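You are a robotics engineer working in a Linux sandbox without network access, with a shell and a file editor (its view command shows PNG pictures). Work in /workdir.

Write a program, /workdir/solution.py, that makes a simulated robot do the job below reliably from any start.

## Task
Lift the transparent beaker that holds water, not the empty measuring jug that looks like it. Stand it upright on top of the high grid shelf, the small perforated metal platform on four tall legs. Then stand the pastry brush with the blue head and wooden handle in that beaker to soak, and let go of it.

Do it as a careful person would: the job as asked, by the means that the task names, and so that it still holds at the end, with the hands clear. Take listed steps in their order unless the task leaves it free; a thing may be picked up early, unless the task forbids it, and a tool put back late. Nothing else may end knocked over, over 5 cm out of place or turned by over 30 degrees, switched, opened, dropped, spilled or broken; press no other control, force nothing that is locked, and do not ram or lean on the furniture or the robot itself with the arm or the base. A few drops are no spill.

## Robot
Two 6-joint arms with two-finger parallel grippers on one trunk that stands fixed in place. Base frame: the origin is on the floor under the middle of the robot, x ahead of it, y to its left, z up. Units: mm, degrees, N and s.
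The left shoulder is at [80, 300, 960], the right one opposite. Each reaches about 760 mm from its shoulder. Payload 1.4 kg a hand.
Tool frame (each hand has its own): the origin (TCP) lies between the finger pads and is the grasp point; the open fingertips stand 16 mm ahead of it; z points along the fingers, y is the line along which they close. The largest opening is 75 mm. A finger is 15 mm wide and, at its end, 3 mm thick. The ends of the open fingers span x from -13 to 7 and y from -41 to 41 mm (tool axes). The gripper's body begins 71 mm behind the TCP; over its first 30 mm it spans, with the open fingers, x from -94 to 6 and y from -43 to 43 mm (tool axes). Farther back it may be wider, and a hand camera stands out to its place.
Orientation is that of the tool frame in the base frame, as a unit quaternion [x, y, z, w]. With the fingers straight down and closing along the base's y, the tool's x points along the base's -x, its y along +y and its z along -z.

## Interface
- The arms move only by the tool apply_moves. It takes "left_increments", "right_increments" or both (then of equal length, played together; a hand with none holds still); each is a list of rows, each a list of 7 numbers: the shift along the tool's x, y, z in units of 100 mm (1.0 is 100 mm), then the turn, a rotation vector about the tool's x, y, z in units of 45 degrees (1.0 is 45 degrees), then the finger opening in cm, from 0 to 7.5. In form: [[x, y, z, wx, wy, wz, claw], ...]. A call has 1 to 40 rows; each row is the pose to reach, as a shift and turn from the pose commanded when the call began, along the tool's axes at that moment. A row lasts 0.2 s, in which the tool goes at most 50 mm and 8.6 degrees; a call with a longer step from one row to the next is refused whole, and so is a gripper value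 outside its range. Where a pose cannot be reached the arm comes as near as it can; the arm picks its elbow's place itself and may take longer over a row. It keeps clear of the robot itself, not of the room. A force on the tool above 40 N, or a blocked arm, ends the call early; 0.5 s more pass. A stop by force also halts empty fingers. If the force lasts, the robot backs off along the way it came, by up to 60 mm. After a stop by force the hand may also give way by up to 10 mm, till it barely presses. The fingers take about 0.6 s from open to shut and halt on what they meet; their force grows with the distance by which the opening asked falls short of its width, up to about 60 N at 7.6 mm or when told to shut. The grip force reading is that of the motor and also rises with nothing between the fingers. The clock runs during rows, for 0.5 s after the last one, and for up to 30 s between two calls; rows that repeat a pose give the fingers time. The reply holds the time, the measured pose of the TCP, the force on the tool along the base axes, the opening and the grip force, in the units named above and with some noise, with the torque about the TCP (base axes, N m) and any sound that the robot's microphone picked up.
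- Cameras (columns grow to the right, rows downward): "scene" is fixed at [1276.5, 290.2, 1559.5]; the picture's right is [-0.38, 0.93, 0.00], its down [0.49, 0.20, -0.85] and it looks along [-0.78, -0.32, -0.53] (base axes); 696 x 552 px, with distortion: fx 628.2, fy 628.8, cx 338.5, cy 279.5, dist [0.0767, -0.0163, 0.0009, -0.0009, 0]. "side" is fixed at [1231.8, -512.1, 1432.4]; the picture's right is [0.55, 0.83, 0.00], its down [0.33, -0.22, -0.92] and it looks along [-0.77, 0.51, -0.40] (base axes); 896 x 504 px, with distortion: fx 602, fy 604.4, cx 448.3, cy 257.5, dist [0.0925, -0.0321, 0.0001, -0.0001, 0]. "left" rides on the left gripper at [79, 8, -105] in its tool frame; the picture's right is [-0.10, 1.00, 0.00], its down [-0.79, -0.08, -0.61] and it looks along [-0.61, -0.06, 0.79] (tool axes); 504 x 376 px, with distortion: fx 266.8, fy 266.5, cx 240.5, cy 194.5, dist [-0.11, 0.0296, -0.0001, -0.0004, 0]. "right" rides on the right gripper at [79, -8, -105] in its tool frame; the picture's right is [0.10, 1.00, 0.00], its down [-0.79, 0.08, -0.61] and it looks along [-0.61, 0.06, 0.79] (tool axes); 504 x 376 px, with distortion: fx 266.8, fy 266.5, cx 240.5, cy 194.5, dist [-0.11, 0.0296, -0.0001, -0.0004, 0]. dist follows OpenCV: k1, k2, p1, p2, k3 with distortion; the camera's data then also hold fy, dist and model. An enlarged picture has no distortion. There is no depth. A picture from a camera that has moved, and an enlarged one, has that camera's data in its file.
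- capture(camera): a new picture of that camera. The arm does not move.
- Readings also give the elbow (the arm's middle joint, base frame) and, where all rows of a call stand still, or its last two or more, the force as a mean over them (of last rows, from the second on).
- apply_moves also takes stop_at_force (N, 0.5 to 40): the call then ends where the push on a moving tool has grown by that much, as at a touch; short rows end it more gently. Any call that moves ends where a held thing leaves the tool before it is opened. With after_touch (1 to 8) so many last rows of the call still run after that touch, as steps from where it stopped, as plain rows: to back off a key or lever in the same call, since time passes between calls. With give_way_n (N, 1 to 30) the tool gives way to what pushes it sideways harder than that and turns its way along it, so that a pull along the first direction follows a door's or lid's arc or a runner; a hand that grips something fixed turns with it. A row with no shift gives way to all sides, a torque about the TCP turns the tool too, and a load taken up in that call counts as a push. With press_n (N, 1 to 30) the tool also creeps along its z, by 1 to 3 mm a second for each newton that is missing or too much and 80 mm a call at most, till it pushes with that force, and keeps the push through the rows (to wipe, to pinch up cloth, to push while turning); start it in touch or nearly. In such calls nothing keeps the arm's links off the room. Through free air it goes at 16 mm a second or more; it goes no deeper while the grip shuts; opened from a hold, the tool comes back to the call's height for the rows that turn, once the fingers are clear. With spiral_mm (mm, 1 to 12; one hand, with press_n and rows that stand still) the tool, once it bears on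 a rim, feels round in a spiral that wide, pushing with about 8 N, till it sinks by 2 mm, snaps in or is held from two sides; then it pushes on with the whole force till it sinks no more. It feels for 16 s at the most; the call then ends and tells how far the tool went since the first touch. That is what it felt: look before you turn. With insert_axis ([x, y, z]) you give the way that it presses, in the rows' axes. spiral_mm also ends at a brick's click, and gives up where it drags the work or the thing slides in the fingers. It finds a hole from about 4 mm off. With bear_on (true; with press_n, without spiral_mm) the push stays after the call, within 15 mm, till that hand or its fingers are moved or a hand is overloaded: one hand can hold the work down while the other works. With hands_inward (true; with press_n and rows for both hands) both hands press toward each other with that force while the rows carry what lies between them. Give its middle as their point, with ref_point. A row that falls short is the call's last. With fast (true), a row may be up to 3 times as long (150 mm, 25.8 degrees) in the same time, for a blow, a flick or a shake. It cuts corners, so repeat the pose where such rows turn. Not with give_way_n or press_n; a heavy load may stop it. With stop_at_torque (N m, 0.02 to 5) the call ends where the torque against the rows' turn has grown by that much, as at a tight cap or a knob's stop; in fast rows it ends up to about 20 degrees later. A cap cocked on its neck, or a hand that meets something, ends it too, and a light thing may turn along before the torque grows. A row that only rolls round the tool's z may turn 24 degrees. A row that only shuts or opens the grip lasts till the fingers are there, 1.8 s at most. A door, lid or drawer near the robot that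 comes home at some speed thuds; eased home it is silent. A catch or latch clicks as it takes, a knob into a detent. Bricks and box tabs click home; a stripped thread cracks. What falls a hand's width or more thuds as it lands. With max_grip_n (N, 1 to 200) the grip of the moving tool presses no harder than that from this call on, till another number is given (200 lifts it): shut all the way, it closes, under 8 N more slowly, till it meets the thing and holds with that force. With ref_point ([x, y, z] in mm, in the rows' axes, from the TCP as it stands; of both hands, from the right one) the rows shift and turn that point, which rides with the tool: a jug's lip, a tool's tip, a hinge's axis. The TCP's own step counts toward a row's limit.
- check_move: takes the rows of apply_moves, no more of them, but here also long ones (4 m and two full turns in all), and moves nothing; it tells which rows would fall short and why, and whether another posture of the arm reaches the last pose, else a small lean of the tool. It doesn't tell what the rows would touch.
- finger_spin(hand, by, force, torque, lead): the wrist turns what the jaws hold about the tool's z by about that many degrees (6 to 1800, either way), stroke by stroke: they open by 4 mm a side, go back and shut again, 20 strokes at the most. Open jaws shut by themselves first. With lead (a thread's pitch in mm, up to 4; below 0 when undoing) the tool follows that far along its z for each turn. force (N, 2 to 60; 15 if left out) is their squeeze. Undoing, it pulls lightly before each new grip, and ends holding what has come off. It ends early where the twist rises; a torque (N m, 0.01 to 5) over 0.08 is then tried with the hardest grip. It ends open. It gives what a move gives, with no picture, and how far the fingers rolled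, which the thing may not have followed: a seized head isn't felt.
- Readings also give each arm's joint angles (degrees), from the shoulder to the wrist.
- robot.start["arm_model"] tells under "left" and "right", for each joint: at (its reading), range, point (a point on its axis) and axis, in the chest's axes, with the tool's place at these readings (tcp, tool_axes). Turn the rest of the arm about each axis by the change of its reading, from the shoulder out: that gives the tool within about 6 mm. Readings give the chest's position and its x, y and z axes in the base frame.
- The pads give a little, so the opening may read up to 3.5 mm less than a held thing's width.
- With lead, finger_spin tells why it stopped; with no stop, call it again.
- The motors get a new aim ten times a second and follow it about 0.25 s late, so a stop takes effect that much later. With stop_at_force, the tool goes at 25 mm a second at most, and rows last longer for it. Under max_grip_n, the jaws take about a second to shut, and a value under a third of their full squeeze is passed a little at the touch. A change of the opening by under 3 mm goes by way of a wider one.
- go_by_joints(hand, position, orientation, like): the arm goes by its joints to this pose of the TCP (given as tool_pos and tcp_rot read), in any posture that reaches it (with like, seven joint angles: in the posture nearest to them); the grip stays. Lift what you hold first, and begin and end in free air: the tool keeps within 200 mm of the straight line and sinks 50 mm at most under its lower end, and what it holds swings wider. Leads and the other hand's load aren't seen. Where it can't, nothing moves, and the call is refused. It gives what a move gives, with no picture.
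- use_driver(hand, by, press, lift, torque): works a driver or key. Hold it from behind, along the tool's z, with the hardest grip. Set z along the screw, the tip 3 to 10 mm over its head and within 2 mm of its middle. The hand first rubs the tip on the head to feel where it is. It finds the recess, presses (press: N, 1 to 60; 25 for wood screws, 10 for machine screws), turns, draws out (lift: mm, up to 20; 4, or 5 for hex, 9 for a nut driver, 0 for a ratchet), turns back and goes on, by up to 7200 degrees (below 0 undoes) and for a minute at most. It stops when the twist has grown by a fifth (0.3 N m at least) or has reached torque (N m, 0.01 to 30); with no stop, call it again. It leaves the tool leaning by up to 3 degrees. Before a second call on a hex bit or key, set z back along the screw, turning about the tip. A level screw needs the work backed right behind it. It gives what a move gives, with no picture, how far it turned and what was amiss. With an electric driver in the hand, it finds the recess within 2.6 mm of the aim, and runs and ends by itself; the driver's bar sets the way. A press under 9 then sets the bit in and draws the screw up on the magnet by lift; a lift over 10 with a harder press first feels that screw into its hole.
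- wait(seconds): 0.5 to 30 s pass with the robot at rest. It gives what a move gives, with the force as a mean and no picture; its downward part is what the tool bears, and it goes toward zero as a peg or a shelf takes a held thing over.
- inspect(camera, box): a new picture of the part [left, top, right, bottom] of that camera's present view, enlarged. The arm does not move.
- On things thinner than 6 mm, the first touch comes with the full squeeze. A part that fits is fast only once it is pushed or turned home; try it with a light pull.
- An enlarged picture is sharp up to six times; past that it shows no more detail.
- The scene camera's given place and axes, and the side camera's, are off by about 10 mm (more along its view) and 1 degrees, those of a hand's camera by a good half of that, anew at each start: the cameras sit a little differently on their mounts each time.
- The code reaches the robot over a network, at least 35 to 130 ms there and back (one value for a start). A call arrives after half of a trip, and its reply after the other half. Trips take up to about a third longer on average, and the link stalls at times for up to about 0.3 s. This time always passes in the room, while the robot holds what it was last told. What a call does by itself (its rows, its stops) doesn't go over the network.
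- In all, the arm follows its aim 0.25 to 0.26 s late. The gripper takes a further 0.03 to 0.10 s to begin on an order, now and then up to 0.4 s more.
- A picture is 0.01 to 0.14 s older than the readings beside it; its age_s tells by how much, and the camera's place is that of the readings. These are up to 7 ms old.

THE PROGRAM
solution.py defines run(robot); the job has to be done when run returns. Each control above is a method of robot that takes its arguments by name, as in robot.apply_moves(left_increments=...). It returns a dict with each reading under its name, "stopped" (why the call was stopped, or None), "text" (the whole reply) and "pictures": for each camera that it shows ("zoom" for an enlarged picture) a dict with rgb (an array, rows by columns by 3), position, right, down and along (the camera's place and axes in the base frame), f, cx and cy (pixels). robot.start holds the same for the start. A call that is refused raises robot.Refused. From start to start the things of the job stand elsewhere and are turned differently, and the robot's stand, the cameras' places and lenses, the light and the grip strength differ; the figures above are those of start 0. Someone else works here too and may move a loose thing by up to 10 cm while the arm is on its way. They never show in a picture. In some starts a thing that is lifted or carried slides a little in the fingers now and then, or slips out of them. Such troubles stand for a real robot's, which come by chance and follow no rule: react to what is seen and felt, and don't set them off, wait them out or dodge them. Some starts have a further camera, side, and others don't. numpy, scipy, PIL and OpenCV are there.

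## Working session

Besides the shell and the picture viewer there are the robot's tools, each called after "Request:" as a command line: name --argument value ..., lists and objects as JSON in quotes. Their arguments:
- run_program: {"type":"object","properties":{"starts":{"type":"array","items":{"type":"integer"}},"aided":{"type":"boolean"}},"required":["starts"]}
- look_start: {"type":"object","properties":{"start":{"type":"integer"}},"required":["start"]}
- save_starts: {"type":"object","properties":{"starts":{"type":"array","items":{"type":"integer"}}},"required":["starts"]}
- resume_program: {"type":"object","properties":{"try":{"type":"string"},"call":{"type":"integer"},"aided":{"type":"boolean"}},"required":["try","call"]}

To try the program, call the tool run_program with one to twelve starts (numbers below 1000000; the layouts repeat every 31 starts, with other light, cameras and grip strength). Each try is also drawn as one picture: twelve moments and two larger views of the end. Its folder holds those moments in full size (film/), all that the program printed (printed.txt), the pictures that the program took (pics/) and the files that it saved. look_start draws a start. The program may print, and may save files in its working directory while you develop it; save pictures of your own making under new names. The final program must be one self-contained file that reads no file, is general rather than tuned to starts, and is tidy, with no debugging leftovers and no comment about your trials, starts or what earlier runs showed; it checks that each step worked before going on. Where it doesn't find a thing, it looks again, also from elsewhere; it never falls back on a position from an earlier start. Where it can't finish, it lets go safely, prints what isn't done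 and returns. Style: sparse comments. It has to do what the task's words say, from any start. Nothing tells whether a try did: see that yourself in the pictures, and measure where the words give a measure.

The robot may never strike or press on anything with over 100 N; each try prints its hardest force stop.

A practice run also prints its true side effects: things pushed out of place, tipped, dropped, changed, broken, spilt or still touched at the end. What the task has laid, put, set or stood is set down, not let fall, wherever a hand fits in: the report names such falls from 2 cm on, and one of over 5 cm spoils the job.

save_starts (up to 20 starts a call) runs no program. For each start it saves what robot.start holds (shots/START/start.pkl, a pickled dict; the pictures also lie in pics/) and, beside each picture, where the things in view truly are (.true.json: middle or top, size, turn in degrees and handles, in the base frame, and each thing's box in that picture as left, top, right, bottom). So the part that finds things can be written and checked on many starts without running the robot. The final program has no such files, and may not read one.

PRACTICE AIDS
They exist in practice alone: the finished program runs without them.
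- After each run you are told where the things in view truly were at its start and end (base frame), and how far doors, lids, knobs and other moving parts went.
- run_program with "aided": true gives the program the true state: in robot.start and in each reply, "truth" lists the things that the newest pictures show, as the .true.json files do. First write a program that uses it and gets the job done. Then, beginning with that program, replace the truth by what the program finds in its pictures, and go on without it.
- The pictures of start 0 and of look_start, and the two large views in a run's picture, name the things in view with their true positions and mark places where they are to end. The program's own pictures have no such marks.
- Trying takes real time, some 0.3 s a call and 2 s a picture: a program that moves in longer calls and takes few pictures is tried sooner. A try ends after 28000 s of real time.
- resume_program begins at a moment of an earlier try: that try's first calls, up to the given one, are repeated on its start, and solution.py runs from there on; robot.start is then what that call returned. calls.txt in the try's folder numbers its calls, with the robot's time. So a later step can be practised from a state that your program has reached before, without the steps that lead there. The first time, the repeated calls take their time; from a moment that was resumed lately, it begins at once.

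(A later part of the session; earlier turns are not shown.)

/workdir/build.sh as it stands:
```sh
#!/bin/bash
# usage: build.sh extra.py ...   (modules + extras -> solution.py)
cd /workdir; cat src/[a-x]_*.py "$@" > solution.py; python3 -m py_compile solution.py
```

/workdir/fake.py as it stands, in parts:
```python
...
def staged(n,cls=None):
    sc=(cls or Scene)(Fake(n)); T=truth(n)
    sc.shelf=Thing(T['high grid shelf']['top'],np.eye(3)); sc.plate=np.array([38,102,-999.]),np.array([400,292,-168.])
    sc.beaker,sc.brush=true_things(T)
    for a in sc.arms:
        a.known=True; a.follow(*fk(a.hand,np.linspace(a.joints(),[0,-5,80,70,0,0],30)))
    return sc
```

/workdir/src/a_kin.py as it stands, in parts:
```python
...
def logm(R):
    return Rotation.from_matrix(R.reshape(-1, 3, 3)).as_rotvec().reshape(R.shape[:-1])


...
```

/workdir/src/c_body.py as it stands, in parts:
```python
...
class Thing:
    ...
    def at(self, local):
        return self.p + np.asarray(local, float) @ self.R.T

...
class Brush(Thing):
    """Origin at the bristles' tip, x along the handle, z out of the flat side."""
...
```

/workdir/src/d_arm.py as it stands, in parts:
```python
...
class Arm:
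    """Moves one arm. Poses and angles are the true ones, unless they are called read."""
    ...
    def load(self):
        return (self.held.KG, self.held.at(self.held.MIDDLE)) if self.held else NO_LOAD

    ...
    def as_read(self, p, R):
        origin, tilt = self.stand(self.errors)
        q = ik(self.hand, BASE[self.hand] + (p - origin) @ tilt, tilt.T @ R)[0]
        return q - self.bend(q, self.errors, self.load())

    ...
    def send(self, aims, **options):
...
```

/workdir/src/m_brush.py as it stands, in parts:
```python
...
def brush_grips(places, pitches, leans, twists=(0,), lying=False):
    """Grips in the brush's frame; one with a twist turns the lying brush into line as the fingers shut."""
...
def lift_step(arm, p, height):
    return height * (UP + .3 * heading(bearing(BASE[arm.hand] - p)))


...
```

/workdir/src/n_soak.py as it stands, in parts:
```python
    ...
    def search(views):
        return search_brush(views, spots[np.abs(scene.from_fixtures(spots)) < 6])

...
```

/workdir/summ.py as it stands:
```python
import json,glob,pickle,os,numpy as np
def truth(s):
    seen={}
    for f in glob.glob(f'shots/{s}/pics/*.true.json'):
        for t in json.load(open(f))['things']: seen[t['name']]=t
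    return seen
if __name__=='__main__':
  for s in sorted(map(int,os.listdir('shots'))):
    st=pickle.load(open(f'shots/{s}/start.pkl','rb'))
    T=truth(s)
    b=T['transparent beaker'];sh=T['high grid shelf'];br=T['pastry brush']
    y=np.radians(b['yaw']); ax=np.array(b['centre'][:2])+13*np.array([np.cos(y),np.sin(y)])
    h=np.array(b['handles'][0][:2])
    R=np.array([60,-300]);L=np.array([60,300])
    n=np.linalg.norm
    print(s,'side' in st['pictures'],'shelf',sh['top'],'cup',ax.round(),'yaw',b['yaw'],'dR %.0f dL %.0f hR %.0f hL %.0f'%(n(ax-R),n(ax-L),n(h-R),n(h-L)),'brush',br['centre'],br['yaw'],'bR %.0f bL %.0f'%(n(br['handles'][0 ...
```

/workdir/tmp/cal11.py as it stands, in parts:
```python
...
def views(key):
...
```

View /workdir/runs/028_start16/film.png

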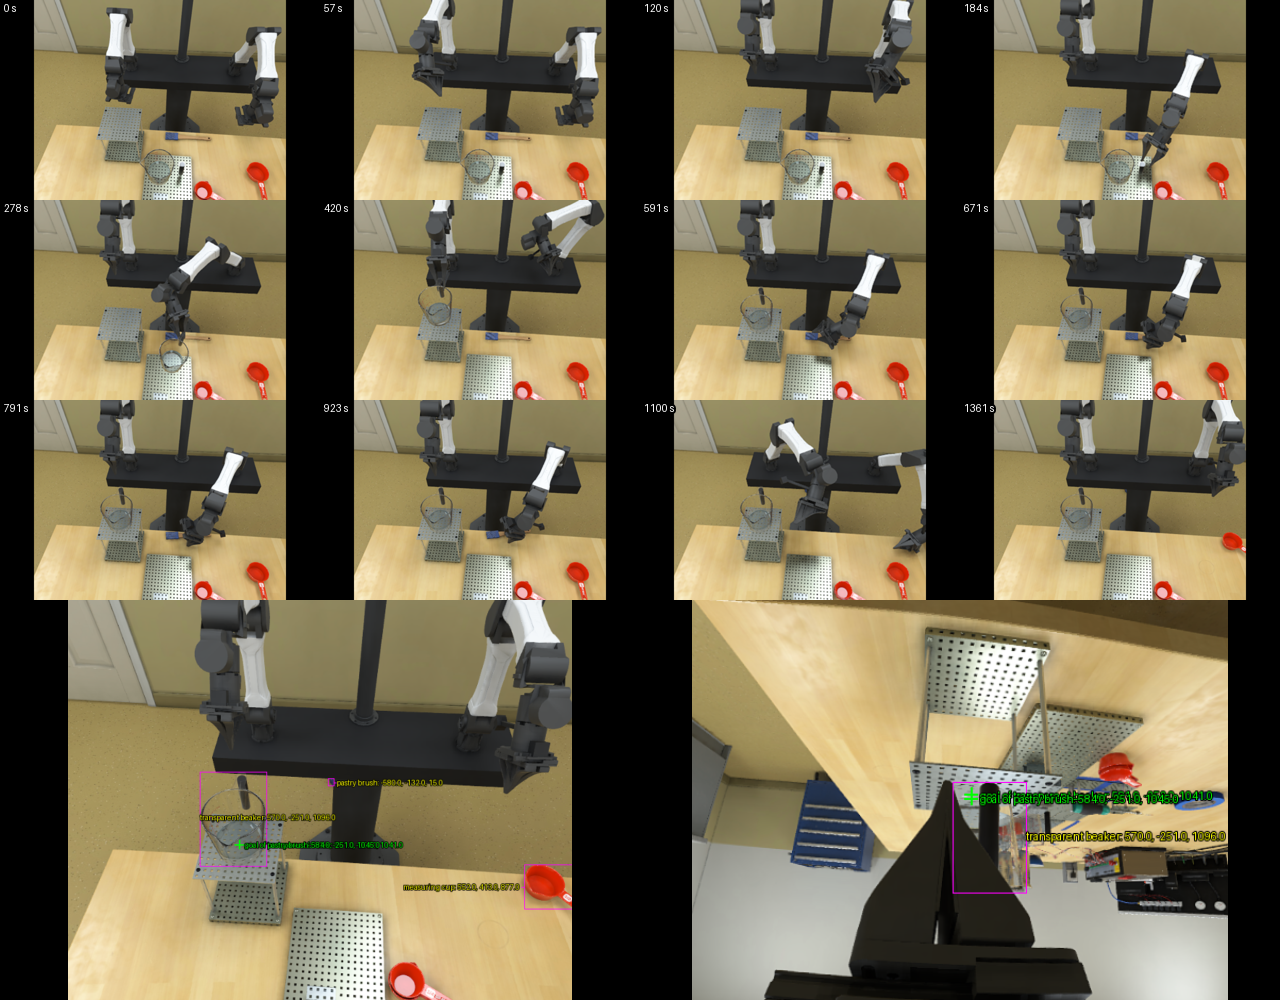

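```bash
cd /workdir && ls runs/028_start16 runs/028_start16/film | head -40; ls runs/028_start16/pics | sed -n 1,200p | tr '\n' ' ' | cut -c1-1500; echo; sed -n 200,262p runs/028_start16/calls.txt | cut -c1-150; cat tmp/log_moves.py
```

```text
runs/028_start16:
calls.txt
film
film.png
pics
printed.txt
solution.py
views.pkl

runs/028_start16/film:
00_0s.png
01_57s.png
02_120s.png
03_184s.png
04_278s.png
05_420s.png
06_591s.png
07_671s.png
08_791s.png
09_923s.png
10_1100s.png
11_1361s.png
000_left.json 000_left.png 000_right.json 000_right.png 000_scene.json 000_scene.png 000_side.json 000_side.png 008_right.json 008_right.png 014_right.json 014_right.png 019_right.json 019_right.png 025_right.json 025_right.png 036_left.json 036_left.png 043_left.json 043_left.png 048_left.json 048_left.png 059_right.json 059_right.png 065_left.json 065_left.png 066_scene.json 066_scene.png 067_side.json 067_side.png 077_left.json 077_left.png 086_left.json 086_left.png 108_left.json 108_left.png 111_scene.json 111_scene.png 112_side.json 112_side.png 130_right.json 130_right.png 134_left.json 134_left.png 135_scene.json 135_scene.png 136_side.json 136_side.png 150_right.json 150_right.png 159_right.json 159_right.png 167_right.json 167_right.png 177_right.json 177_right.png 179_scene.json 179_scene.png 180_side.json 180_side.png 193_right.json 193_right.png 208_left.json 208_left.png 209_scene.json 209_scene.png 210_side.json 210_side.png 216_right.json 216_right.png 222_left.json 222_left.png 226_right.json 226_right.png 227_scene.json 227_scene.png 228_side.json 228_side.png 238_left.json 238_left.png 239_scene.json 239_scene.png 240_side.json 240_side.png 250_left.json 250_left.png 251_scene.json 251_scene.png 252_side.json 252_side.png 264_scene.json 264_scene.png 265_side.json 265_side.png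 273_right.json 273_right.png 279_left.json 279_left.png 282_right.json 282_right.png 283_scene.json 283_scene.png 284_side.json 284_side.png 292_left.json 292_left.png 293_scene.json 

200 611.8 s apply_moves
201 618.4 s apply_moves
202 619.9 s apply_moves
203 621.5 s apply_moves
204 623.0 s apply_moves
205 624.6 s apply_moves
206 626.1 s apply_moves
207 628.2 s wait
208 628.2 s capture
209 628.5 s capture
210 628.6 s capture
211 630.2 s apply_moves
212 631.7 s apply_moves
213 633.3 s apply_moves
214 634.9 s apply_moves
215 636.4 s apply_moves
216 643.2 s apply_moves
217 650.0 s apply_moves
218 656.7 s apply_moves
219 663.5 s apply_moves
220 670.8 s apply_moves
221 670.9 s capture
222 670.9 s capture
223 675.7 s apply_moves
224 677.9 s apply_moves
225 684.6 s apply_moves
226 691.5 s apply_moves
227 698.9 s apply_moves
228 705.0 s apply_moves
229 706.0 s wait
230 706.1 s capture
231 709.0 s apply_moves
232 714.5 s apply_moves
233 720.7 s apply_moves
234 721.7 s wait
235 721.8 s capture
236 725.7 s apply_moves
237 726.7 s wait
238 726.8 s capture
239 727.8 s capture
240 727.9 s capture
241 735.0 s apply_moves
242 740.5 s apply_moves
243 743.1 s apply_moves
244 749.1 s apply_moves
245 755.7 s apply_moves
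246 761.7 s apply_moves
247 762.7 s wait
248 762.8 s capture
249 763.1 s capture
250 763.1 s capture
251 769.1 s apply_moves
252 775.1 s apply_moves
253 781.6 s apply_moves
254 783.2 s apply_moves
255 784.7 s apply_moves
256 786.3 s apply_moves
257 787.9 s apply_moves
258 789.4 s apply_moves
259 790.5 s wait
260 790.5 s capture
261 790.8 s capture
262 790.9 s capture
_send=Arm.send
LOG=[]
def send(self,aims,**o):
    real=self.robot.apply_moves
    try: _send(self,aims,**o)
    finally:
        LOG.append(dict(hand=self.hand,aims=aims,read=self.read,stopped=self.stopped,held=self.held is not None,q=self.raw))
        pickle.dump(LOG,open('moves.pkl','wb'))
Arm.send=send
_take=Arm.take
def take(self,reply):
    _take(self,reply); self.raw=(reply[self.hand+'_joint angles'],reply[self.hand+'_elbow'],reply.get('time'))
Arm.take=take
```

```bash
cd /workdir && cat mont.py; python - <<'E'
from PIL import Image
import json
d='runs/028_start16/pics/'
fs=['238_left','239_scene','240_side','250_left','251_scene','252_side','264_scene','265_side']
ims=[Image.open(d+f+'.png').convert('RGB') for f in fs]
def crop(im,f):
    if 'scene' in f: return im.crop((300,250,600,480)).resize((504,376),Image.LANCZOS)
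    if 'side' in f: return im.crop((300,200,620,440)).resize((504,376),Image.LANCZOS)
    return im
W=Image.new('RGB',(504*3,376*3))
pos=[0,1,2,3,4,5,7,8]
for im,f,k in zip(ims,fs,pos): W.paste(crop(im,f),(504*(k%3),376*(k//3)))
W.save('tmp/m.png')
E
```

```text
import sys,cv2,numpy as np
def mont(files,out,cols=3,w=660,labels=None):
    ims=[]
    for i,f in enumerate(files):
        im=cv2.imread(f) if isinstance(f,str) else f
        im=cv2.resize(im,(w,int(im.shape[0]*w/im.shape[1])),interpolation=cv2.INTER_AREA if im.shape[1]>w else cv2.INTER_CUBIC)
        lab=labels[i] if labels else (f[-40:] if isinstance(f,str) else str(i))
        cv2.putText(im,lab,(4,16),0,0.5,(0,0,0),3);cv2.putText(im,lab,(4,16),0,0.5,(0,255,255),1)
        ims.append(im)
    h=max(i.shape[0] for i in ims)
    ims=[np.pad(i,((0,h-i.shape[0]),(0,0),(0,0))) for i in ims]
    while len(ims)%cols: ims.append(np.zeros_like(ims[0]))
    cv2.imwrite(out,np.vstack([np.hstack(ims[i:i+cols]) for i in range(0,len(ims),cols)]))
if __name__=='__main__':
    mont(sys.argv[4:],sys.argv[1],int(sys.argv[2]),int(sys.argv[3]))
```

View /workdir/tmp/m.png

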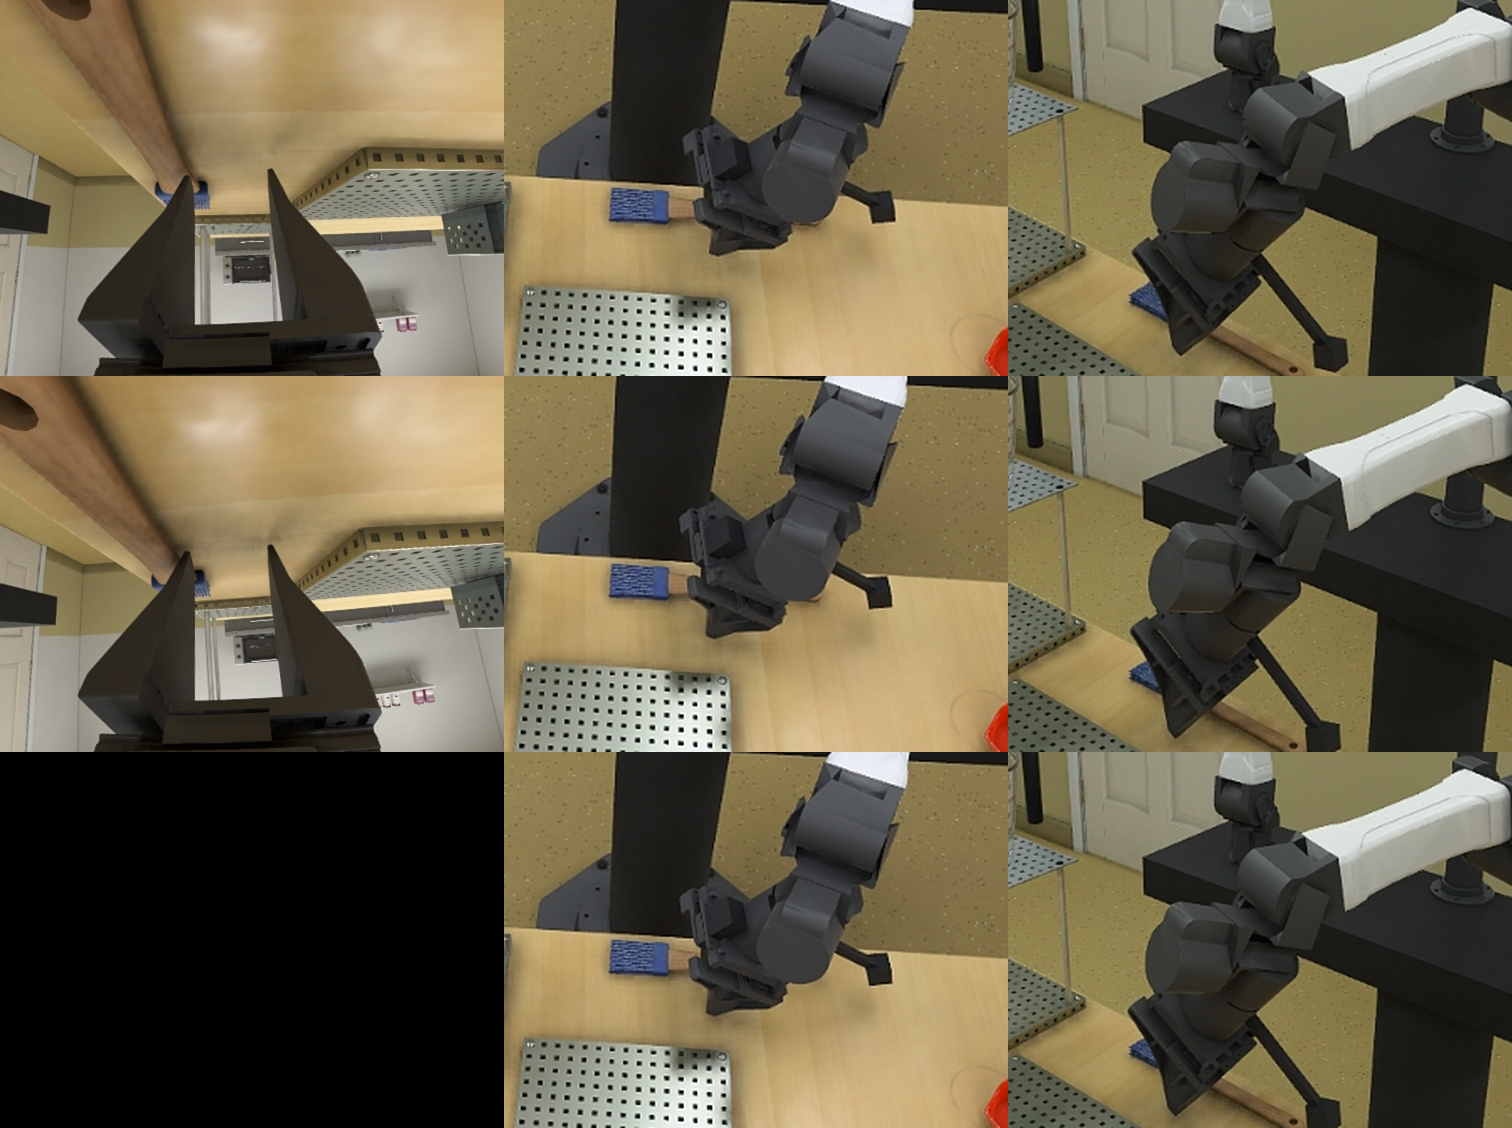

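```bash
cd /workdir && cat fake.py | head -60; cat > tmp/q4.py <<'E'
import sys; sys.path.insert(0,'.')
from fake import *
import pickle
np.set_printoptions(suppress=True,precision=1,linewidth=200)
for s in (16,21,1):
    D=pickle.load(open(f'runs/028_start{s}/views.pkl','rb'))
    sc=staged(s)
    for a,e in zip(sc.arms,D['errors']): a.errors=e
    arm=sc.arms[0]
    g=brush_grips([105],[57],[0],[0],True)
    n=0
    for i,v in enumerate(D['views']):
        if v['tag']=='sightb' and v['hand']=='left' and v['opening']>30 and n<6:
            n+=1
            b=Brush(*v['T']['old']); 
            k=np.argmax([ (b.R@g.R[j])[:,2]@v['tool'][1][:,2] for j in range(2)])
            h=60 if n%2 else 14
            p=b.at(g.at[k])+lift_step(arm,b.p,h); R=b.R@g.turned[k]
            print(s,i,h,'want',arm.as_read(p,R),'read',v['read'],'dp',v['tool'][0]-p,'dR',np.degrees(logm(v['tool'][1]@R.T)))
E
python tmp/q4.py
```

```text
"""Kinematic stand-in for offline planning checks."""
import sys,time,glob,pickle,copy; sys.path.insert(0,'/workdir')
from dev import *
from summ import truth
exec(''.join(open(f).read() for f in sorted(glob.glob('/workdir/src/[a-x]_*.py'))))
np.set_printoptions(suppress=True,linewidth=220,precision=1)
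class Fake:
    class Refused(Exception): pass
    def __init__(s,n):
        s.start=pickle.load(open(f'/workdir/shots/{n}/start.pkl','rb')); s.t=0; s.calls=0
        s.P={h:(np.array(s.start[h+'_tool_pos']),Rotation.from_quat(s.start[h+'_tcp_rot']).as_matrix()) for h in HANDS}; s.o={h:75. for h in HANDS}
    def reply(s):
        r={'stopped':None}
        for h in HANDS: r.update({h+'_tool_pos':s.P[h][0],h+'_tcp_rot':Rotation.from_matrix(s.P[h][1]).as_quat(),h+'_opening':s.o[h],h+'_force':np.zeros(3)})
        return r
    def apply_moves(s,**k):
        for h in HANDS:
            if h+'_increments' in k:
                r=np.array(k[h+'_increments']); assert len(r)<=40; d=np.diff(np.r_[np.zeros((1,6)),r[:,:6]],axis=0)
                assert length(d[:,:3]).max()<.5 and length(d[:,3:]).max()*45<8.6,(length(d[:,:3]).max(),length(d[:,3:]).max()*45)
                p,R=s.P[h]; s.P[h]=p+R@r[-1,:3]*100,R@rotv(r[-1,3:6]*np.pi/4); s.o[h]=r[-1,6]*10; s.t+=.2*len(r)+.5; s.calls+=1
        return s.reply()
    def wait(s,seconds): s.t+=seconds; return s.reply()
def true_things(T):
    b=T['transparent beaker']; c=np.array(b['centre'])+13*heading(b['yaw']); c[2]=b['foot_top_z'][0]
    r=T['pastry brush']; e=heading(r['yaw'])
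    return Beaker(c,spin(UP,b['yaw'])),Brush(np.array(r['centre'])+103*e-.5*UP,spin(UP,r['yaw']+180))
def staged(n,cls=None):
    sc=(cls or Scene)(Fake(n)); T=truth(n)
    sc.shelf=Thing(T['high grid shelf']['top'],np.eye(3)); sc.plate=np.array([38,102,-999.]),np.array([400,292,-168.])
    sc.beaker,sc.brush=true_things(T)
    for a in sc.arms:
        a.known=True; a.follow(*fk(a.hand,np.linspace(a.joints(),[0,-5,80,70,0,0],30)))
    return sc
16 23 60 want [-23.9  51.1  42.1  72.4 -30.2  62.3] read [-22.1  59.8  39.6  60.2 -34.2  53.3] dp [ 42.9 -14.2 -51.3] dR [-6.1  1.3  8. ]
16 24 14 want [-24.3  54.5  46.2  64.9 -30.2  62.3] read [-22.6  59.6  41.8  57.7 -33.2  56.1] dp [ 34.5  -8.8 -14.7] dR [-5.3 -1.1  5.7]
16 28 60 want [-24.8  43.8  54.7  63.9 -27.6  55.1] read [-22.9  52.8  52.8  51.5 -31.3  46.1] dp [ 42.8 -14.8 -52.9] dR [-6.1  1.5  7.9]
16 29 14 want [-25.1  48.5  57.   57.5 -28.   56.1] read [-23.5  53.7  53.2  50.  -30.8  49.8] dp [ 34.7 -10.2 -15.8] dR [-5.4 -0.9  5.8]
16 33 60 want [-25.6  38.4  64.9  55.7 -26.4  48.6] read [-23.7  47.6  63.1  42.9 -29.2  39. ] dp [ 43.5 -15.1 -52.2] dR [-5.9  1.6  8.4]
16 34 14 want [-26.3  42.4  68.5  47.9 -26.3  48.1] read [-24.6  47.7  64.9  39.8 -28.2  41.6] dp [ 37.4 -10.7 -14.7] dR [-5.3 -1.3  6.1]
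21 23 60 want [-22.4  38.4  64.1  64.9 -28.5  70.5] read [-27.7  59.1  30.3  70.3 -24.3  69. ] dp [ 60.7 -65.6 -11.6] dR [ 0.6 -7.8 -3. ]
21 24 14 want [-22.4  42.8  67.   58.2 -28.7  71.7] read [-27.   59.7  38.1  61.6 -25.4  70.9] dp [ 60.3 -62.6  -4.6] dR [-0.5 -8.5 -3.2]
21 28 60 want [-21.3  38.9  63.1  66.3 -30.3  73. ] read [-22.4  51.3  43.8  73.  -30.4  83.6] dp [ 40.  -23.4  -9.5] dR [-0.7 -6.  -9.9]
21 29 14 want [-21.4  42.3  67.7  57.9 -30.2  72.3] read [-22.1  52.2  52.8  61.8 -30.8  81.6] dp [ 38.1 -21.7  -9.9] dR [-1.3 -6.  -8.6]
21 33 60 want [-22.4  39.   62.6  66.5 -29.3  71.9] read [-23.2  50.3  45.3  72.2 -29.6  82.8] dp [ 37.6 -22.1 -10.3] dR [ -1.   -5.8 -10. ]
21 34 14 want [-22.6  42.9  66.1  58.9 -29.2  71.8] read [-23.2  52.3  51.4  63.5 -29.6  81.1] dp [ 34.7 -19.6  -7.1] dR [-1.1 -5.5 -8.5]
1 25 60 want [-15.9  38.5  64.7  61.8 -31.2  55.1] read [-15.9  38.8  64.3  62.3 -31.3  55.2] dp [-0.5  0.3 -0.6] dR [ 0.1  0.3 -0.1]
1 26 14 want [-16.5  42.9  67.5  53.8 -30.9  53.6] read [-16.4  42.9  67.8  53.4 -31.1  53.5] dp [ 0.4 -0.2 -0.4] dR [-0.3 -0.1  0.1]
1 30 60 want [-17.6  36.5  66.6  64.  -28.1  55.8] read [-17.5  36.3  66.9  63.7 -28.2  55.6] dp [ 0.4  1.2 -0. ] dR [-0.1 -0.1  0.3]
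1 31 14 want [-18.1  42.   67.9  58.  -28.6  57.5] read [-18.1  42.2  67.8  58.6 -28.5  57.6] dp [-1.9  1.2 -1.7] dR [ 0.3  0.6 -0. ]
1 36 60 want [-18.2  37.1  66.   63.9 -29.8  57.1] read [-18.1  37.5  65.8  64.5 -29.6  57.3] dp [-0.8  2.3 -2.7] dR [0.4 0.6 0.1]
1 37 14 want [-18.7  42.   68.5  56.4 -29.8  57. ] read [-18.6  42.3  67.8  56.9 -29.9  57. ] dp [1.2 0.7 1.3] dR [-0.1  0.1  0.1]
```

```bash
cd /workdir && cat > tmp/t3.py <<'E'

def run(robot):
    np.set_printoptions(suppress=True,precision=1,linewidth=200)
    arm=Arm(robot,'left')
    real=robot.apply_moves
    class R:
        Refused=robot.Refused
        def apply_moves(s,**k):
            r=real(**k); s.r=r
            t=[l for l in r['text'].split('\n') if not l.startswith(('left_','right_','time','chest'))]
            if t: print('   TEXT',' | '.join(t)[:420], 'stopped',r['stopped'])
            return r
    arm.robot=R()
    home=np.array([0.,-5,80,70,0,0])
    def go(q):
        a=arm.aim.copy(); n=int(np.abs(q-a).max()/3)+2
        aims=np.r_[np.linspace(a,q,n)[1:],[q]*3]
        for k in range(0,len(aims),38):
            try: arm.send(aims[k:k+38])
            except Trouble as t: print('TROUBLE',t)
        print('aim',arm.aim,'read-aim',arm.read-arm.aim)
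    go(home); print(list(arm.robot.r.keys()))
    for name,q in dict(q4=[0,-5,60,96,0,0],q5=[0,-5,80,50,95,0],q5n=[0,-5,80,50,-88,0],q6=[0,-5,80,50,0,126],q3=[0,20,16,40,0,0],flat=[0,-5,80,-10,60,0],s0=[0,-20,40,-40,30,0]).items():
        print(name); go(np.array(q,float)); go(home)
E
./build.sh tmp/t3.py
```

```text
(no output)
```

Request:
run_program --starts '[16]' --aided true

```text
start 16: the program ran to its end; ended at 98 s after 19 calls; force stops 0; side effects: none; picture: runs/029_start16/film.png
truly, at the start (base frame, mm): transparent beaker middle [706.0, -79.0, 928.0], turned -87.0 degrees; high grid shelf top [581.0, -252.0, 1041.0], turned 0.0 degrees; pastry brush middle [520.0, 28.0, 866.0], turned -90.0 degrees; beaker top [707.0, -92.0, 877.0], turned -87.0 degrees; measuring cup middle [707.0, 296.0, 877.0], turned 0.0 degrees; wax paper box lid middle [722.0, 520.0, 919.0], turned to 18.6 degrees (shut 0.0, open 130.0); wax paper box middle [719.0, 532.0, 886.0], turned 18.0 degrees; wax paper roll middle [718.0, 534.0, 883.0], turned 18.0 degrees; measuring cup middle [771.0, 108.0, 875.0], turned 63.0 degrees; measuring cup middle [778.0, 113.0, 882.0], turned 63.0 degrees
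truly, at the end (base frame, mm): transparent beaker middle [706.0, -79.0, 928.0], turned -87.0 degrees; high grid shelf top [581.0, -252.0, 1041.0], turned 0.0 degrees; pastry brush middle [520.0, 28.0, 866.0], turned -90.0 degrees; beaker top [707.0, -92.0, 877.0], turned -87.0 degrees; measuring cup middle [707.0, 296.0, 877.0], turned 0.0 degrees
truly, parts that move: wax paper box lid turns from 0 (shut) to 130 (open) degrees: 18.6 at the start, 18.6 to 18.6 on the way, 18.6 at the end
ol's z of: [120.0, -120.0] stopped None
aim [ 0. -5. 80. 70.  0.  0.] read-aim [ 0.2  2.4  2.2 -5.1 -6.8  2.6]
q5n
   TEXT left hand out of reach, approached as far as the arm can: row 28 (row 28: joint 5 at its end (1 is at the shoulder); short by 3.0 mm and 1.0 degrees) | left joints allow a turn about the tool's z of: [130.0, -140.0] stopped None
aim [  0.  -5.  80.  50. -88.   0.] read-aim [0.  3.5 0.1 0.3 0.9 2.6]
   TEXT left joints allow a turn about the tool's z of: [120.0, -120.0] stopped None
aim [ 0. -5. 80. 70.  0.  0.] read-aim [ 0.   2.6  2.1 -4.1 -0.1  0.2]
q6
   TEXT left joints allow a turn about the tool's z of: [0.0, -230.0] stopped None
   TEXT left hand out of reach, approached as far as the arm can: row 4 (row 4: joint 6 at its end (1 is at the shoulder); short by 6.0 mm and 5.0 degrees) | left joints allow a turn about the tool's z of: [0.0, -240.0] stopped None
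aim [  0.  -5.  80.  50.   0. 126.] read-aim [-0.3  2.6  1.9 -2.1  0.3 -8.5]
   TEXT left joints allow a turn about the tool's z of: [110.0, -130.0] stopped None
   TEXT left joints allow a turn about the tool's z of: [130.0, -110.0] stopped None
aim [ 0. -5. 80. 70.  0.  0.] read-aim [-1.3  2.8  1.4 -2.6 -1.5 -8.4]
q3
   TEXT left joints allow a turn about the tool's z of: [120.0, -110.0] stopped None
aim [ 0. 20. 16. 40.  0.  0.] read-aim [ 2.6 -4.9 16.  -8.5  3.2 -5.7]
   TEXT left joints allow a turn about the tool's z of: [130.0, -110.0] stopped None
aim [ 0. -5. 80. 70.  0.  0.] read-aim [-1.3  2.7  1.9 -3.  -1.3 -8.6]
flat
   TEXT left joints allow a turn about the tool's z of: [120.0, -100.0] stopped None
aim [  0.  -5.  80. -10.  60.   0.] read-aim [ 0.8  3.  -0.7  9.2  5.1 -9.7]
   TEXT left joints allow a turn about the tool's z of: [130.0, -110.0] stopped None
aim [ 0. -5. 80. 70.  0.  0.] read-aim [-1.3  2.8  1.7 -2.8 -1.2 -8.6]
s0
   TEXT left hand out of reach, approached as far as the arm can: row 35 (row 35: the arm can't take that pose from this posture; short by 25.0 mm and 4.0 degrees) | left joints allow a turn about the tool's z of: [20.0, 0.0] stopped None
   TEXT left joints allow a turn about the tool's z of: [0.0, 0.0] stopped None
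aim [  0. -20.  40. -40.  30.   0.] read-aim [-24.5   5.2   6.2 -13.1  -3.7  34.1]
   TEXT left joints allow a turn about the tool's z of: [130.0, -120.0] stopped None
   TEXT left joints allow a turn about the tool's z of: [130.0, -120.0] stopped None
aim [ 0. -5. 80. 70.  0.  0.] read-aim [ 0.9 -3.2 19.7 -2.  -1.4 -5. ]
```

```bash
cd /workdir && head -12 runs/029_start16/printed.txt | cut -c1-330; python - <<'E'
import glob,re
for f in sorted(glob.glob('runs/02[0-8]_start*/printed.txt')):
    L=open(f).read().split('\n')
    for i,l in enumerate(L):
        if l.startswith('plan') and ' 34.0 ' in l:
            nxt=L[i+1:i+9]
            o=[re.search(r'open \w+ ([\d.]+)',x).group(1) for x in nxt if x.strip().startswith('shut') and 'open' in x]
            t=[x.split('tilt')[1] for x in nxt if 'sight ev' in x][2:]
            print(f[5:16],re.sub(r'\s+',' ',l)[5:48],o,t)
E
```

```text
   TEXT left joints allow a turn about the tool's z of: [120.0, -120.0] stopped None
aim [ 0. -5. 80. 70.  0.  0.] read-aim [-0.   0.6 -0.  -0.1 -0.1  0.2]
['stopped', 'text', 'time', 'left_tool_pos', 'left_tcp_rot', 'left_force', 'left_mean force', 'left_moment', 'left_opening', 'left_grasp_force', 'left_joint angles', 'left_elbow', 'right_tool_pos', 'right_tcp_rot', 'right_force', 'right_mean force', 'right_moment', 'right_opening', 'right_grasp_force', 'right_joint angles', 'rig
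q4
   TEXT left hand out of reach, approached as far as the arm can: row 7 (row 7: joint 4 at its end (1 is at the shoulder); short by 9.0 mm and 1.0 degrees) | left joints allow a turn about the tool's z of: [120.0, -120.0] stopped None
aim [ 0. -5. 60. 96.  0.  0.] read-aim [ 0.   0.2  6.4 -8.3 -0.   0.1]
   TEXT left joints allow a turn about the tool's z of: [120.0, -120.0] stopped None
aim [ 0. -5. 80. 70.  0.  0.] read-aim [ 0.1  2.2  1.6 -6.  -0.   0. ]
q5
   TEXT left hand out of reach, approached as far as the arm can: row 30 (row 30: joint 5 at its end (1 is at the shoulder); short by 3.0 mm and 1.0 degrees) | left joints allow a turn about the tool's z of: [140.0, -130.0] stopped None
aim [ 0. -5. 80. 50. 95.  0.] read-aim [ 0.   3.   1.6 -4.8 -7.7 -0. ]
   TEXT left joints allow a turn about the tool's z of: [120.0, -120.0] stopped None
020_start12 right 34.0 [-86.5 0. 70. ] pitch 25 9.6 9.6 ['18.1'] [' 2', ' 3']
020_start14 right 34.0 [-86.5 0. 70. ] pitch 25 9.6 9.6 ['18.7'] [' 1', ' 3']
020_start22 right 34.0 [-86.5 0. 70. ] pitch 25 9.6 9.6 ['18.1'] [' 2', ' 3']
020_start28 right 34.0 [-86.5 0. 70. ] pitch 20 9.9 8.3 ['17.5'] [' 1', ' 2']
021_start28 right 34.0 [-86.5 0. 70. ] pitch 20 9.9 8.4 ['17.4'] [' 2', ' 1']
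026_start12 right 34.0 [-86.5 0. 70. ] pitch 25 9.6 9.6 ['17.9'] [' 2', ' 3']
026_start2/ right 34.0 [-86.5 0. 70. ] pitch 25 8.5 8.4 ['17.5'] [' 4', ' 2']
026_start24 right 34.0 [-86.5 0. 70. ] pitch 25 9.6 9.6 ['17.7'] [' 1', ' 1']
026_start28 right 34.0 [-86.5 0. 70. ] pitch 20 9.9 8.5 ['17.7'] [' 2', ' 2']
028_start16 left 34.0 [-86.5 0. 70. ] pitch 25 8.3 8.0  ['17.1'] [' 2']
028_start16 right 34.0 [-86.5 0. 70. ] pitch 25 9.5 9.5 ['17.8'] [' 1', ' 1']
028_start18 right 34.0 [-86.5 0. 70. ] pitch 20 8.4 7.5 ['17.5'] [' 2', ' 5']
028_start20 right 34.0 [-86.5 0. 70. ] pitch 25 8.3 8.2 ['17.2'] [' 1', ' 1']
028_start21 left 34.0 [-86.5 0. 70. ] pitch 25 8.9 8.9  ['18.5'] [' 0']
028_start21 right 34.0 [-86.5 0. 70. ] pitch 25 9.6 9.6 ['17.8'] [' 1', ' 1']
028_start25 left 34.0 [-86.5 0. 86. ] pitch 15 8.8 8.2  ['20.4'] [' 17', ' 18']
028_start25 left 34.0 [-86.5 0. 86. ] pitch 15 8.8 8.4  ['20.3'] [' 3', ' 9']
028_start25 left 34.0 [-86.5 0. 86. ] pitch 15 8.8 8.3  ['19.9'] [' 11', ' 5']
028_start25 left 34.0 [-86.5 0. 86. ] pitch 15 8.8 8.3  ['20.7'] [' 11', ' 20']
028_start9/ left 34.0 [-86.5 0. 70. ] pitch 20 9.0 8.1  ['17.6'] [' 2', ' 2']
```

```bash
cd /workdir && for s in 1 18; do echo "=== $s"; cut -c1-150 runs/028_start$s/printed.txt | grep -v "sight ev" | head -$((s==1?34:42)); done
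```

```text
=== 1
off [ 0.  -1.2  0.9] 6
    found seen [680.2 -85.9 879.5] 175 views 11 true [681.0, -84.0, 877.0] 173.0 0 
plan right 24.0 [ 26.7  46.9 102.5] pitch 25 6.0 6.0 [656.3 -27.1 876.4] -125
    shut  open right 6.4
    raised  open right 6.3
    hover true [655.0, -28.0, 885.0] -128.0 1  open right 5.3
    borne  open right 5.5
    found seen [652.6 -25.7 881.5] -130 views 16 true [655.0, -27.0, 877.0] -128.0 0 
plan right 24.0 [ 37.3  39.3 100.1] pitch 30 6.3 6.3 [ 580.7 -254.2 1043.3] -135
    shut  open right 7.1
    raised  open right 7.1
    hover true [581.0, -251.0, 1087.0] -137.0 1  open right 6.8
    borne  open right 6.8
    found seen [ 577.6 -249.  1045.8] -139 views 22 true [581.0, -252.0, 1045.0] -137.0 0 
    foundb [516.1  98.4 866.2] 101 views 25 err [-0.  2.  0.] axis 0 
pick left place 105.0 pitch 57.0 lean 0.0 twist 0.0 score 0.0
    #25 left sightb [1.36] moved [-1.1 -2.1  1.1] [-0. -0.  1.] err [-1. -0.  1.] axis 1 
    #26 left sightb [1.27] moved [-1.3  1.1  0.7] [-0.  0. -0.] err [-3.  1.  2.] axis 1 
    down [-0.3 -0.   9.4  9.7] q [-17.  44.  69.  50. -31.  53.] trim [ 0.1 -0.1 -0.  -0.1 -0.1  0.1] 
    shut  open left 19.4
the left arm was stopped: stopped in row 19 (left hand): the held thing left the tool; the commanded pose is now the measured one
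    foundb [499.   98.3 868.3] 99 views 30 err [-2.  3.  2.] axis 5 
pick left place 105.0 pitch 57.0 lean 0.0 twist 0.0 score 0.0
    #30 left sightb [1.51] moved [-1.6 -1.8 -0.2] [ 0. -0. -2.] err [-4.  1.  2.] axis 4 
    #31 left sightb [1.29] moved [-0.4 -0.9  0.6] [ 0.  0. -0.] err [-4.  1.  3.] axis 4 
    down [-0.4 -0.3  8.4  8.5] q [-18.  44.  68.  55. -29.  58.] trim [ 0.1  0.2 -0.2  0.1 -0.   0. ] 
    shut  open left 20.0
the left arm was stopped: stopped in row 9 (left hand): the held thing left the tool; the commanded pose is now the measured one
the brush was not seen well in the hand
    foundb [498.1  88.1 867.5] 97 views 36 err [-2.  3.  2.] axis 2 
pick left place 105.0 pitch 57.0 lean 0.0 twist 0.0 score 0.0
    #36 left sightb [1.38] moved [-0.9 -2.5 -0.8] [ 0.  0. -0.] err [-2.  1.  1.] axis 2 
    #37 left sightb [1.44] moved [ 0.7  0.3 -0.6] [-0. -0. -0.] err [-2.  1.  0.] axis 2 
    down [-0.4 -0.3  8.8  8.9] q [-19.  43.  70.  54. -30.  57.] trim [-0.  -0.3  0.  -0.2  0.  -0.2] 
=== 18
off [ 1.9 -2.2 -1.5] 6
    found seen [760.8 -13.2 876.7] 107 views 8 true [764.0, -14.0, 877.0] 106.0 0 
plan left 24.0 [-24.2  44.7 112.7] pitch 7 -1.7 -2.2 [714.8  44.7 871.2] 62
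    shut  open left 4.4
    shut  open left 5.5
no free way for the beaker
    found seen [766.9 -10.9 874.3] 104 views 16 true [762.0, -9.0, 877.0] 104.0 0 
plan left 24.0 [-20.3  46.6 112.7] pitch 7 -1.7 -2.3 [708.8 -43.  868.9] 119
    shut  open left 5.0
    raised  open left 3.8
the left arm was stopped: stopped in row 11 (left hand): the held thing left the tool; the commanded pose is now the measured one
    found seen [747.6 -11.5 876.5] 101 views 21 true [750.0, -11.0, 877.0] 98.0 0 
plan left 24.0 [-21.4  46.1 108.6] pitch 15 1.8 0.9 [713.6  46.4 871. ] 71
    shut  open left 5.2
    raised  open left 5.2
    hover true [747.0, -13.0, 912.0] 108.0 7  open left 5.2
    borne  open left 5.2
the left arm was stopped: stopped in row 24 (left hand): the arm was blocked; the commanded pose is now the measured one
    found seen [739.6 -17.5 876.7] 108 views 29 true [740.0, -15.0, 877.0] 108.0 0 
plan left 24.0 [-36.   39.4 111.2] pitch 10 1.3 0.4 [705.6  25.3 871.2] 63
    shut  open left 6.2
    raised  open left 5.6
    hover true [703.0, 24.0, 878.0] 62.0 1  open left 5.4
    borne  open left 5.3
    found seen [705.   24.5 876.8] 64 views 34 true [708.0, 23.0, 877.0] 62.0 0 
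plan right 34.0 [-86.5   0.   70. ] pitch 20 8.4 7.5 [ 632.3 -203.8 1039.5] 60
    shut  open right 17.5
    raised  open right 17.5
    hover true [632.0, -204.0, 1083.0] 61.0 1  open right 17.5
    borne  open right 17.5
    found seen [ 634.3 -203.  1044.6] 61 views 40 true [636.0, -204.0, 1045.0] 61.0 0 
    foundb [589.6  34.5 870.8] -89 views 43 err [-3. -8.  5.] axis 7 
pick left place 105.0 pitch 48.0 lean 0.0 twist 15.0 score -0.9
    #43 left sightb [0.97] moved [-0.4  6.  -0.2] [ 0. -0.  3.] err [-4. -2.  5.] axis 6 
    #44 left sightb [1.13] moved [-0.2 -0.5 -1.2] [ 0.  0. -1.] err [-4. -3.  4.] axis 6 
    down [ 1.5  2.8 13.7 15.1] q [-18.  54.  55.  36. -39.  39.] trim [-0.1  0.   0.3  1.2 -0.2 -0.2] 
    shut  open left 19.4
the left arm was stopped: stopped in row 15 (left hand): the held thing left the tool; the commanded pose is now the measured one
    foundb [582.8  32.  867.8] -78 views 48 err [-1. -5.  2.] axis 3 
pick left place 105.0 pitch 54.0 lean 0.0 twist 15.0 score -0.4
    #48 left sightb [1.21] moved [-0.   2.3 -0.1] [-0.  0.  1.] err [-1. -3.  2.] axis 3 
    #49 left sightb [1.4] moved [ 1.1 -0.1  0.4] [-0.  0. -0.] err [ 0. -3.  2.] axis 3 
```

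```bash
cd /workdir && cat tmp/pl1.py; python - <<'E'
import pickle,numpy as np
np.set_printoptions(suppress=True,precision=0)
for s in (1,8,9,16,18,20,21,25):
    D=pickle.load(open(f'runs/028_start{s}/views.pkl','rb')); print(s,D['plate'])
E
head -5 runs/028_start8/printed.txt; sed -n 55,100p runs/028_start18/calls.txt | tr '\n' ';' | sed 's/apply_moves/m/g' | cut -c1-900
```

```text
import sys; sys.path.insert(0,'.')
from fake import *
import fake
Scene.note=lambda *a:None
fake.sight_beaker=lambda sc,grip,b,*a:b
Scene.look=lambda s,arm:SimpleNamespace(p=arm.camera(*arm.pose(),arm.errors)[0],read=arm.read,arm=arm)
def go(sc,n):
    print(n,sc.beaker.p[:2],round(bearing(sc.beaker.R[:,0])))
    for k in range(6):
        t=time.time()
        try: plan=plan_move(sc,k)
        except Trouble as e: print('   !!',e); break
        grip,stand,lift=plan.grip,plan.stand,plan.lift; arm=grip.arm; q=arm.solve(sc.beaker.at(grip.p),sc.beaker.R@grip.R)[0]
        print('    %.1f'%plan.score,'shelf' if lift==40 else 'SHIFT',arm.hand,grip.opening,'pitch',round(np.degrees(np.arcsin(-grip.R[2,2]))),round(grip.merit,1),round(grip.score,1),'q3',round(q[2]),'to',stand.p[:2],round(bearing(stand.R[:,0])),end=' ')
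        g=arm.grip; arm.grip=lambda o,g=g:g(o or 6.)
        try: move_beaker(sc,grip,stand,lift); print('ok %.1f'%(time.time()-t),flush=True)
        except Trouble as e: print('!!',e); continue
        finally: arm.grip=g
        if lift==40: break
if __name__=='__main__':
  for n in map(int,sys.argv[1:]) if sys.argv[1:] else range(31):
    sc=staged(n); sc.brush=None; go(sc,n)
1 (array([  37.,   99., -999.]), array([ 306.,  295., -168.]))
8 (array([  37.,  101., -999.]), array([ 297.,  296., -168.]))
9 (array([  36.,  101., -999.]), array([ 318.,  296., -168.]))
16 (array([  35.,   99., -999.]), array([ 293.,  294., -168.]))
18 (array([  35.,  100., -999.]), array([ 280.,  296., -168.]))
20 (array([  36.,  100., -999.]), array([ 333.,  297., -168.]))
21 (array([  36.,  100., -999.]), array([ 307.,  296., -168.]))
25 (array([  37.,   98., -999.]), array([ 283.,  294., -168.]))
off [ 0.7 -0.1 -1.7] 6
    found seen [719.  -21.7 875.8] 174 views 8 true [720.0, -23.0, 877.0] 173.0 0 
plan right 24.0 [ 31.  -44.  104.2] pitch 22 5.4 5.3 [ 631.6 -202.1 1039.2] 160
    sight ev 0.58 handle 0.35/0.50 moved [-1.8  1.3  2.7] tilt 0
    sight ev 0.53 handle 0.58/0.90 moved [-0.7  1.9 -1. ] tilt 0
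55 186.2 s m;56 192.1 s m;57 193.6 s m;58 194.7 s wait;59 194.8 s capture;60 201.2 s m;61 208.1 s m;62 209.7 s m;63 211.8 s wait;64 211.8 s capture;65 213.9 s m;66 215.5 s m;67 217.1 s m;68 218.7 s m;69 220.3 s m;70 221.9 s m;71 224.1 s m;72 226.3 s m;73 227.9 s m;74 229.5 s m;75 231.1 s m;76 232.7 s m;77 234.3 s m;78 236.5 s m;79 239.2 s m;80 246.4 s m;81 254.2 s m;82 262.2 s m;83 263.8 s m;84 265.4 s m;85 267.8 s m;86 268.9 s wait;87 269.0 s capture;88 274.8 s m;89 281.2 s m;90 288.2 s m;91 291.8 s m;92 292.9 s wait;93 293.0 s capture;94 298.9 s m;95 303.5 s m;96 308.3 s m;97 309.3 s wait;98 309.4 s capture;99 313.0 s m;100 317.8 s m;
```

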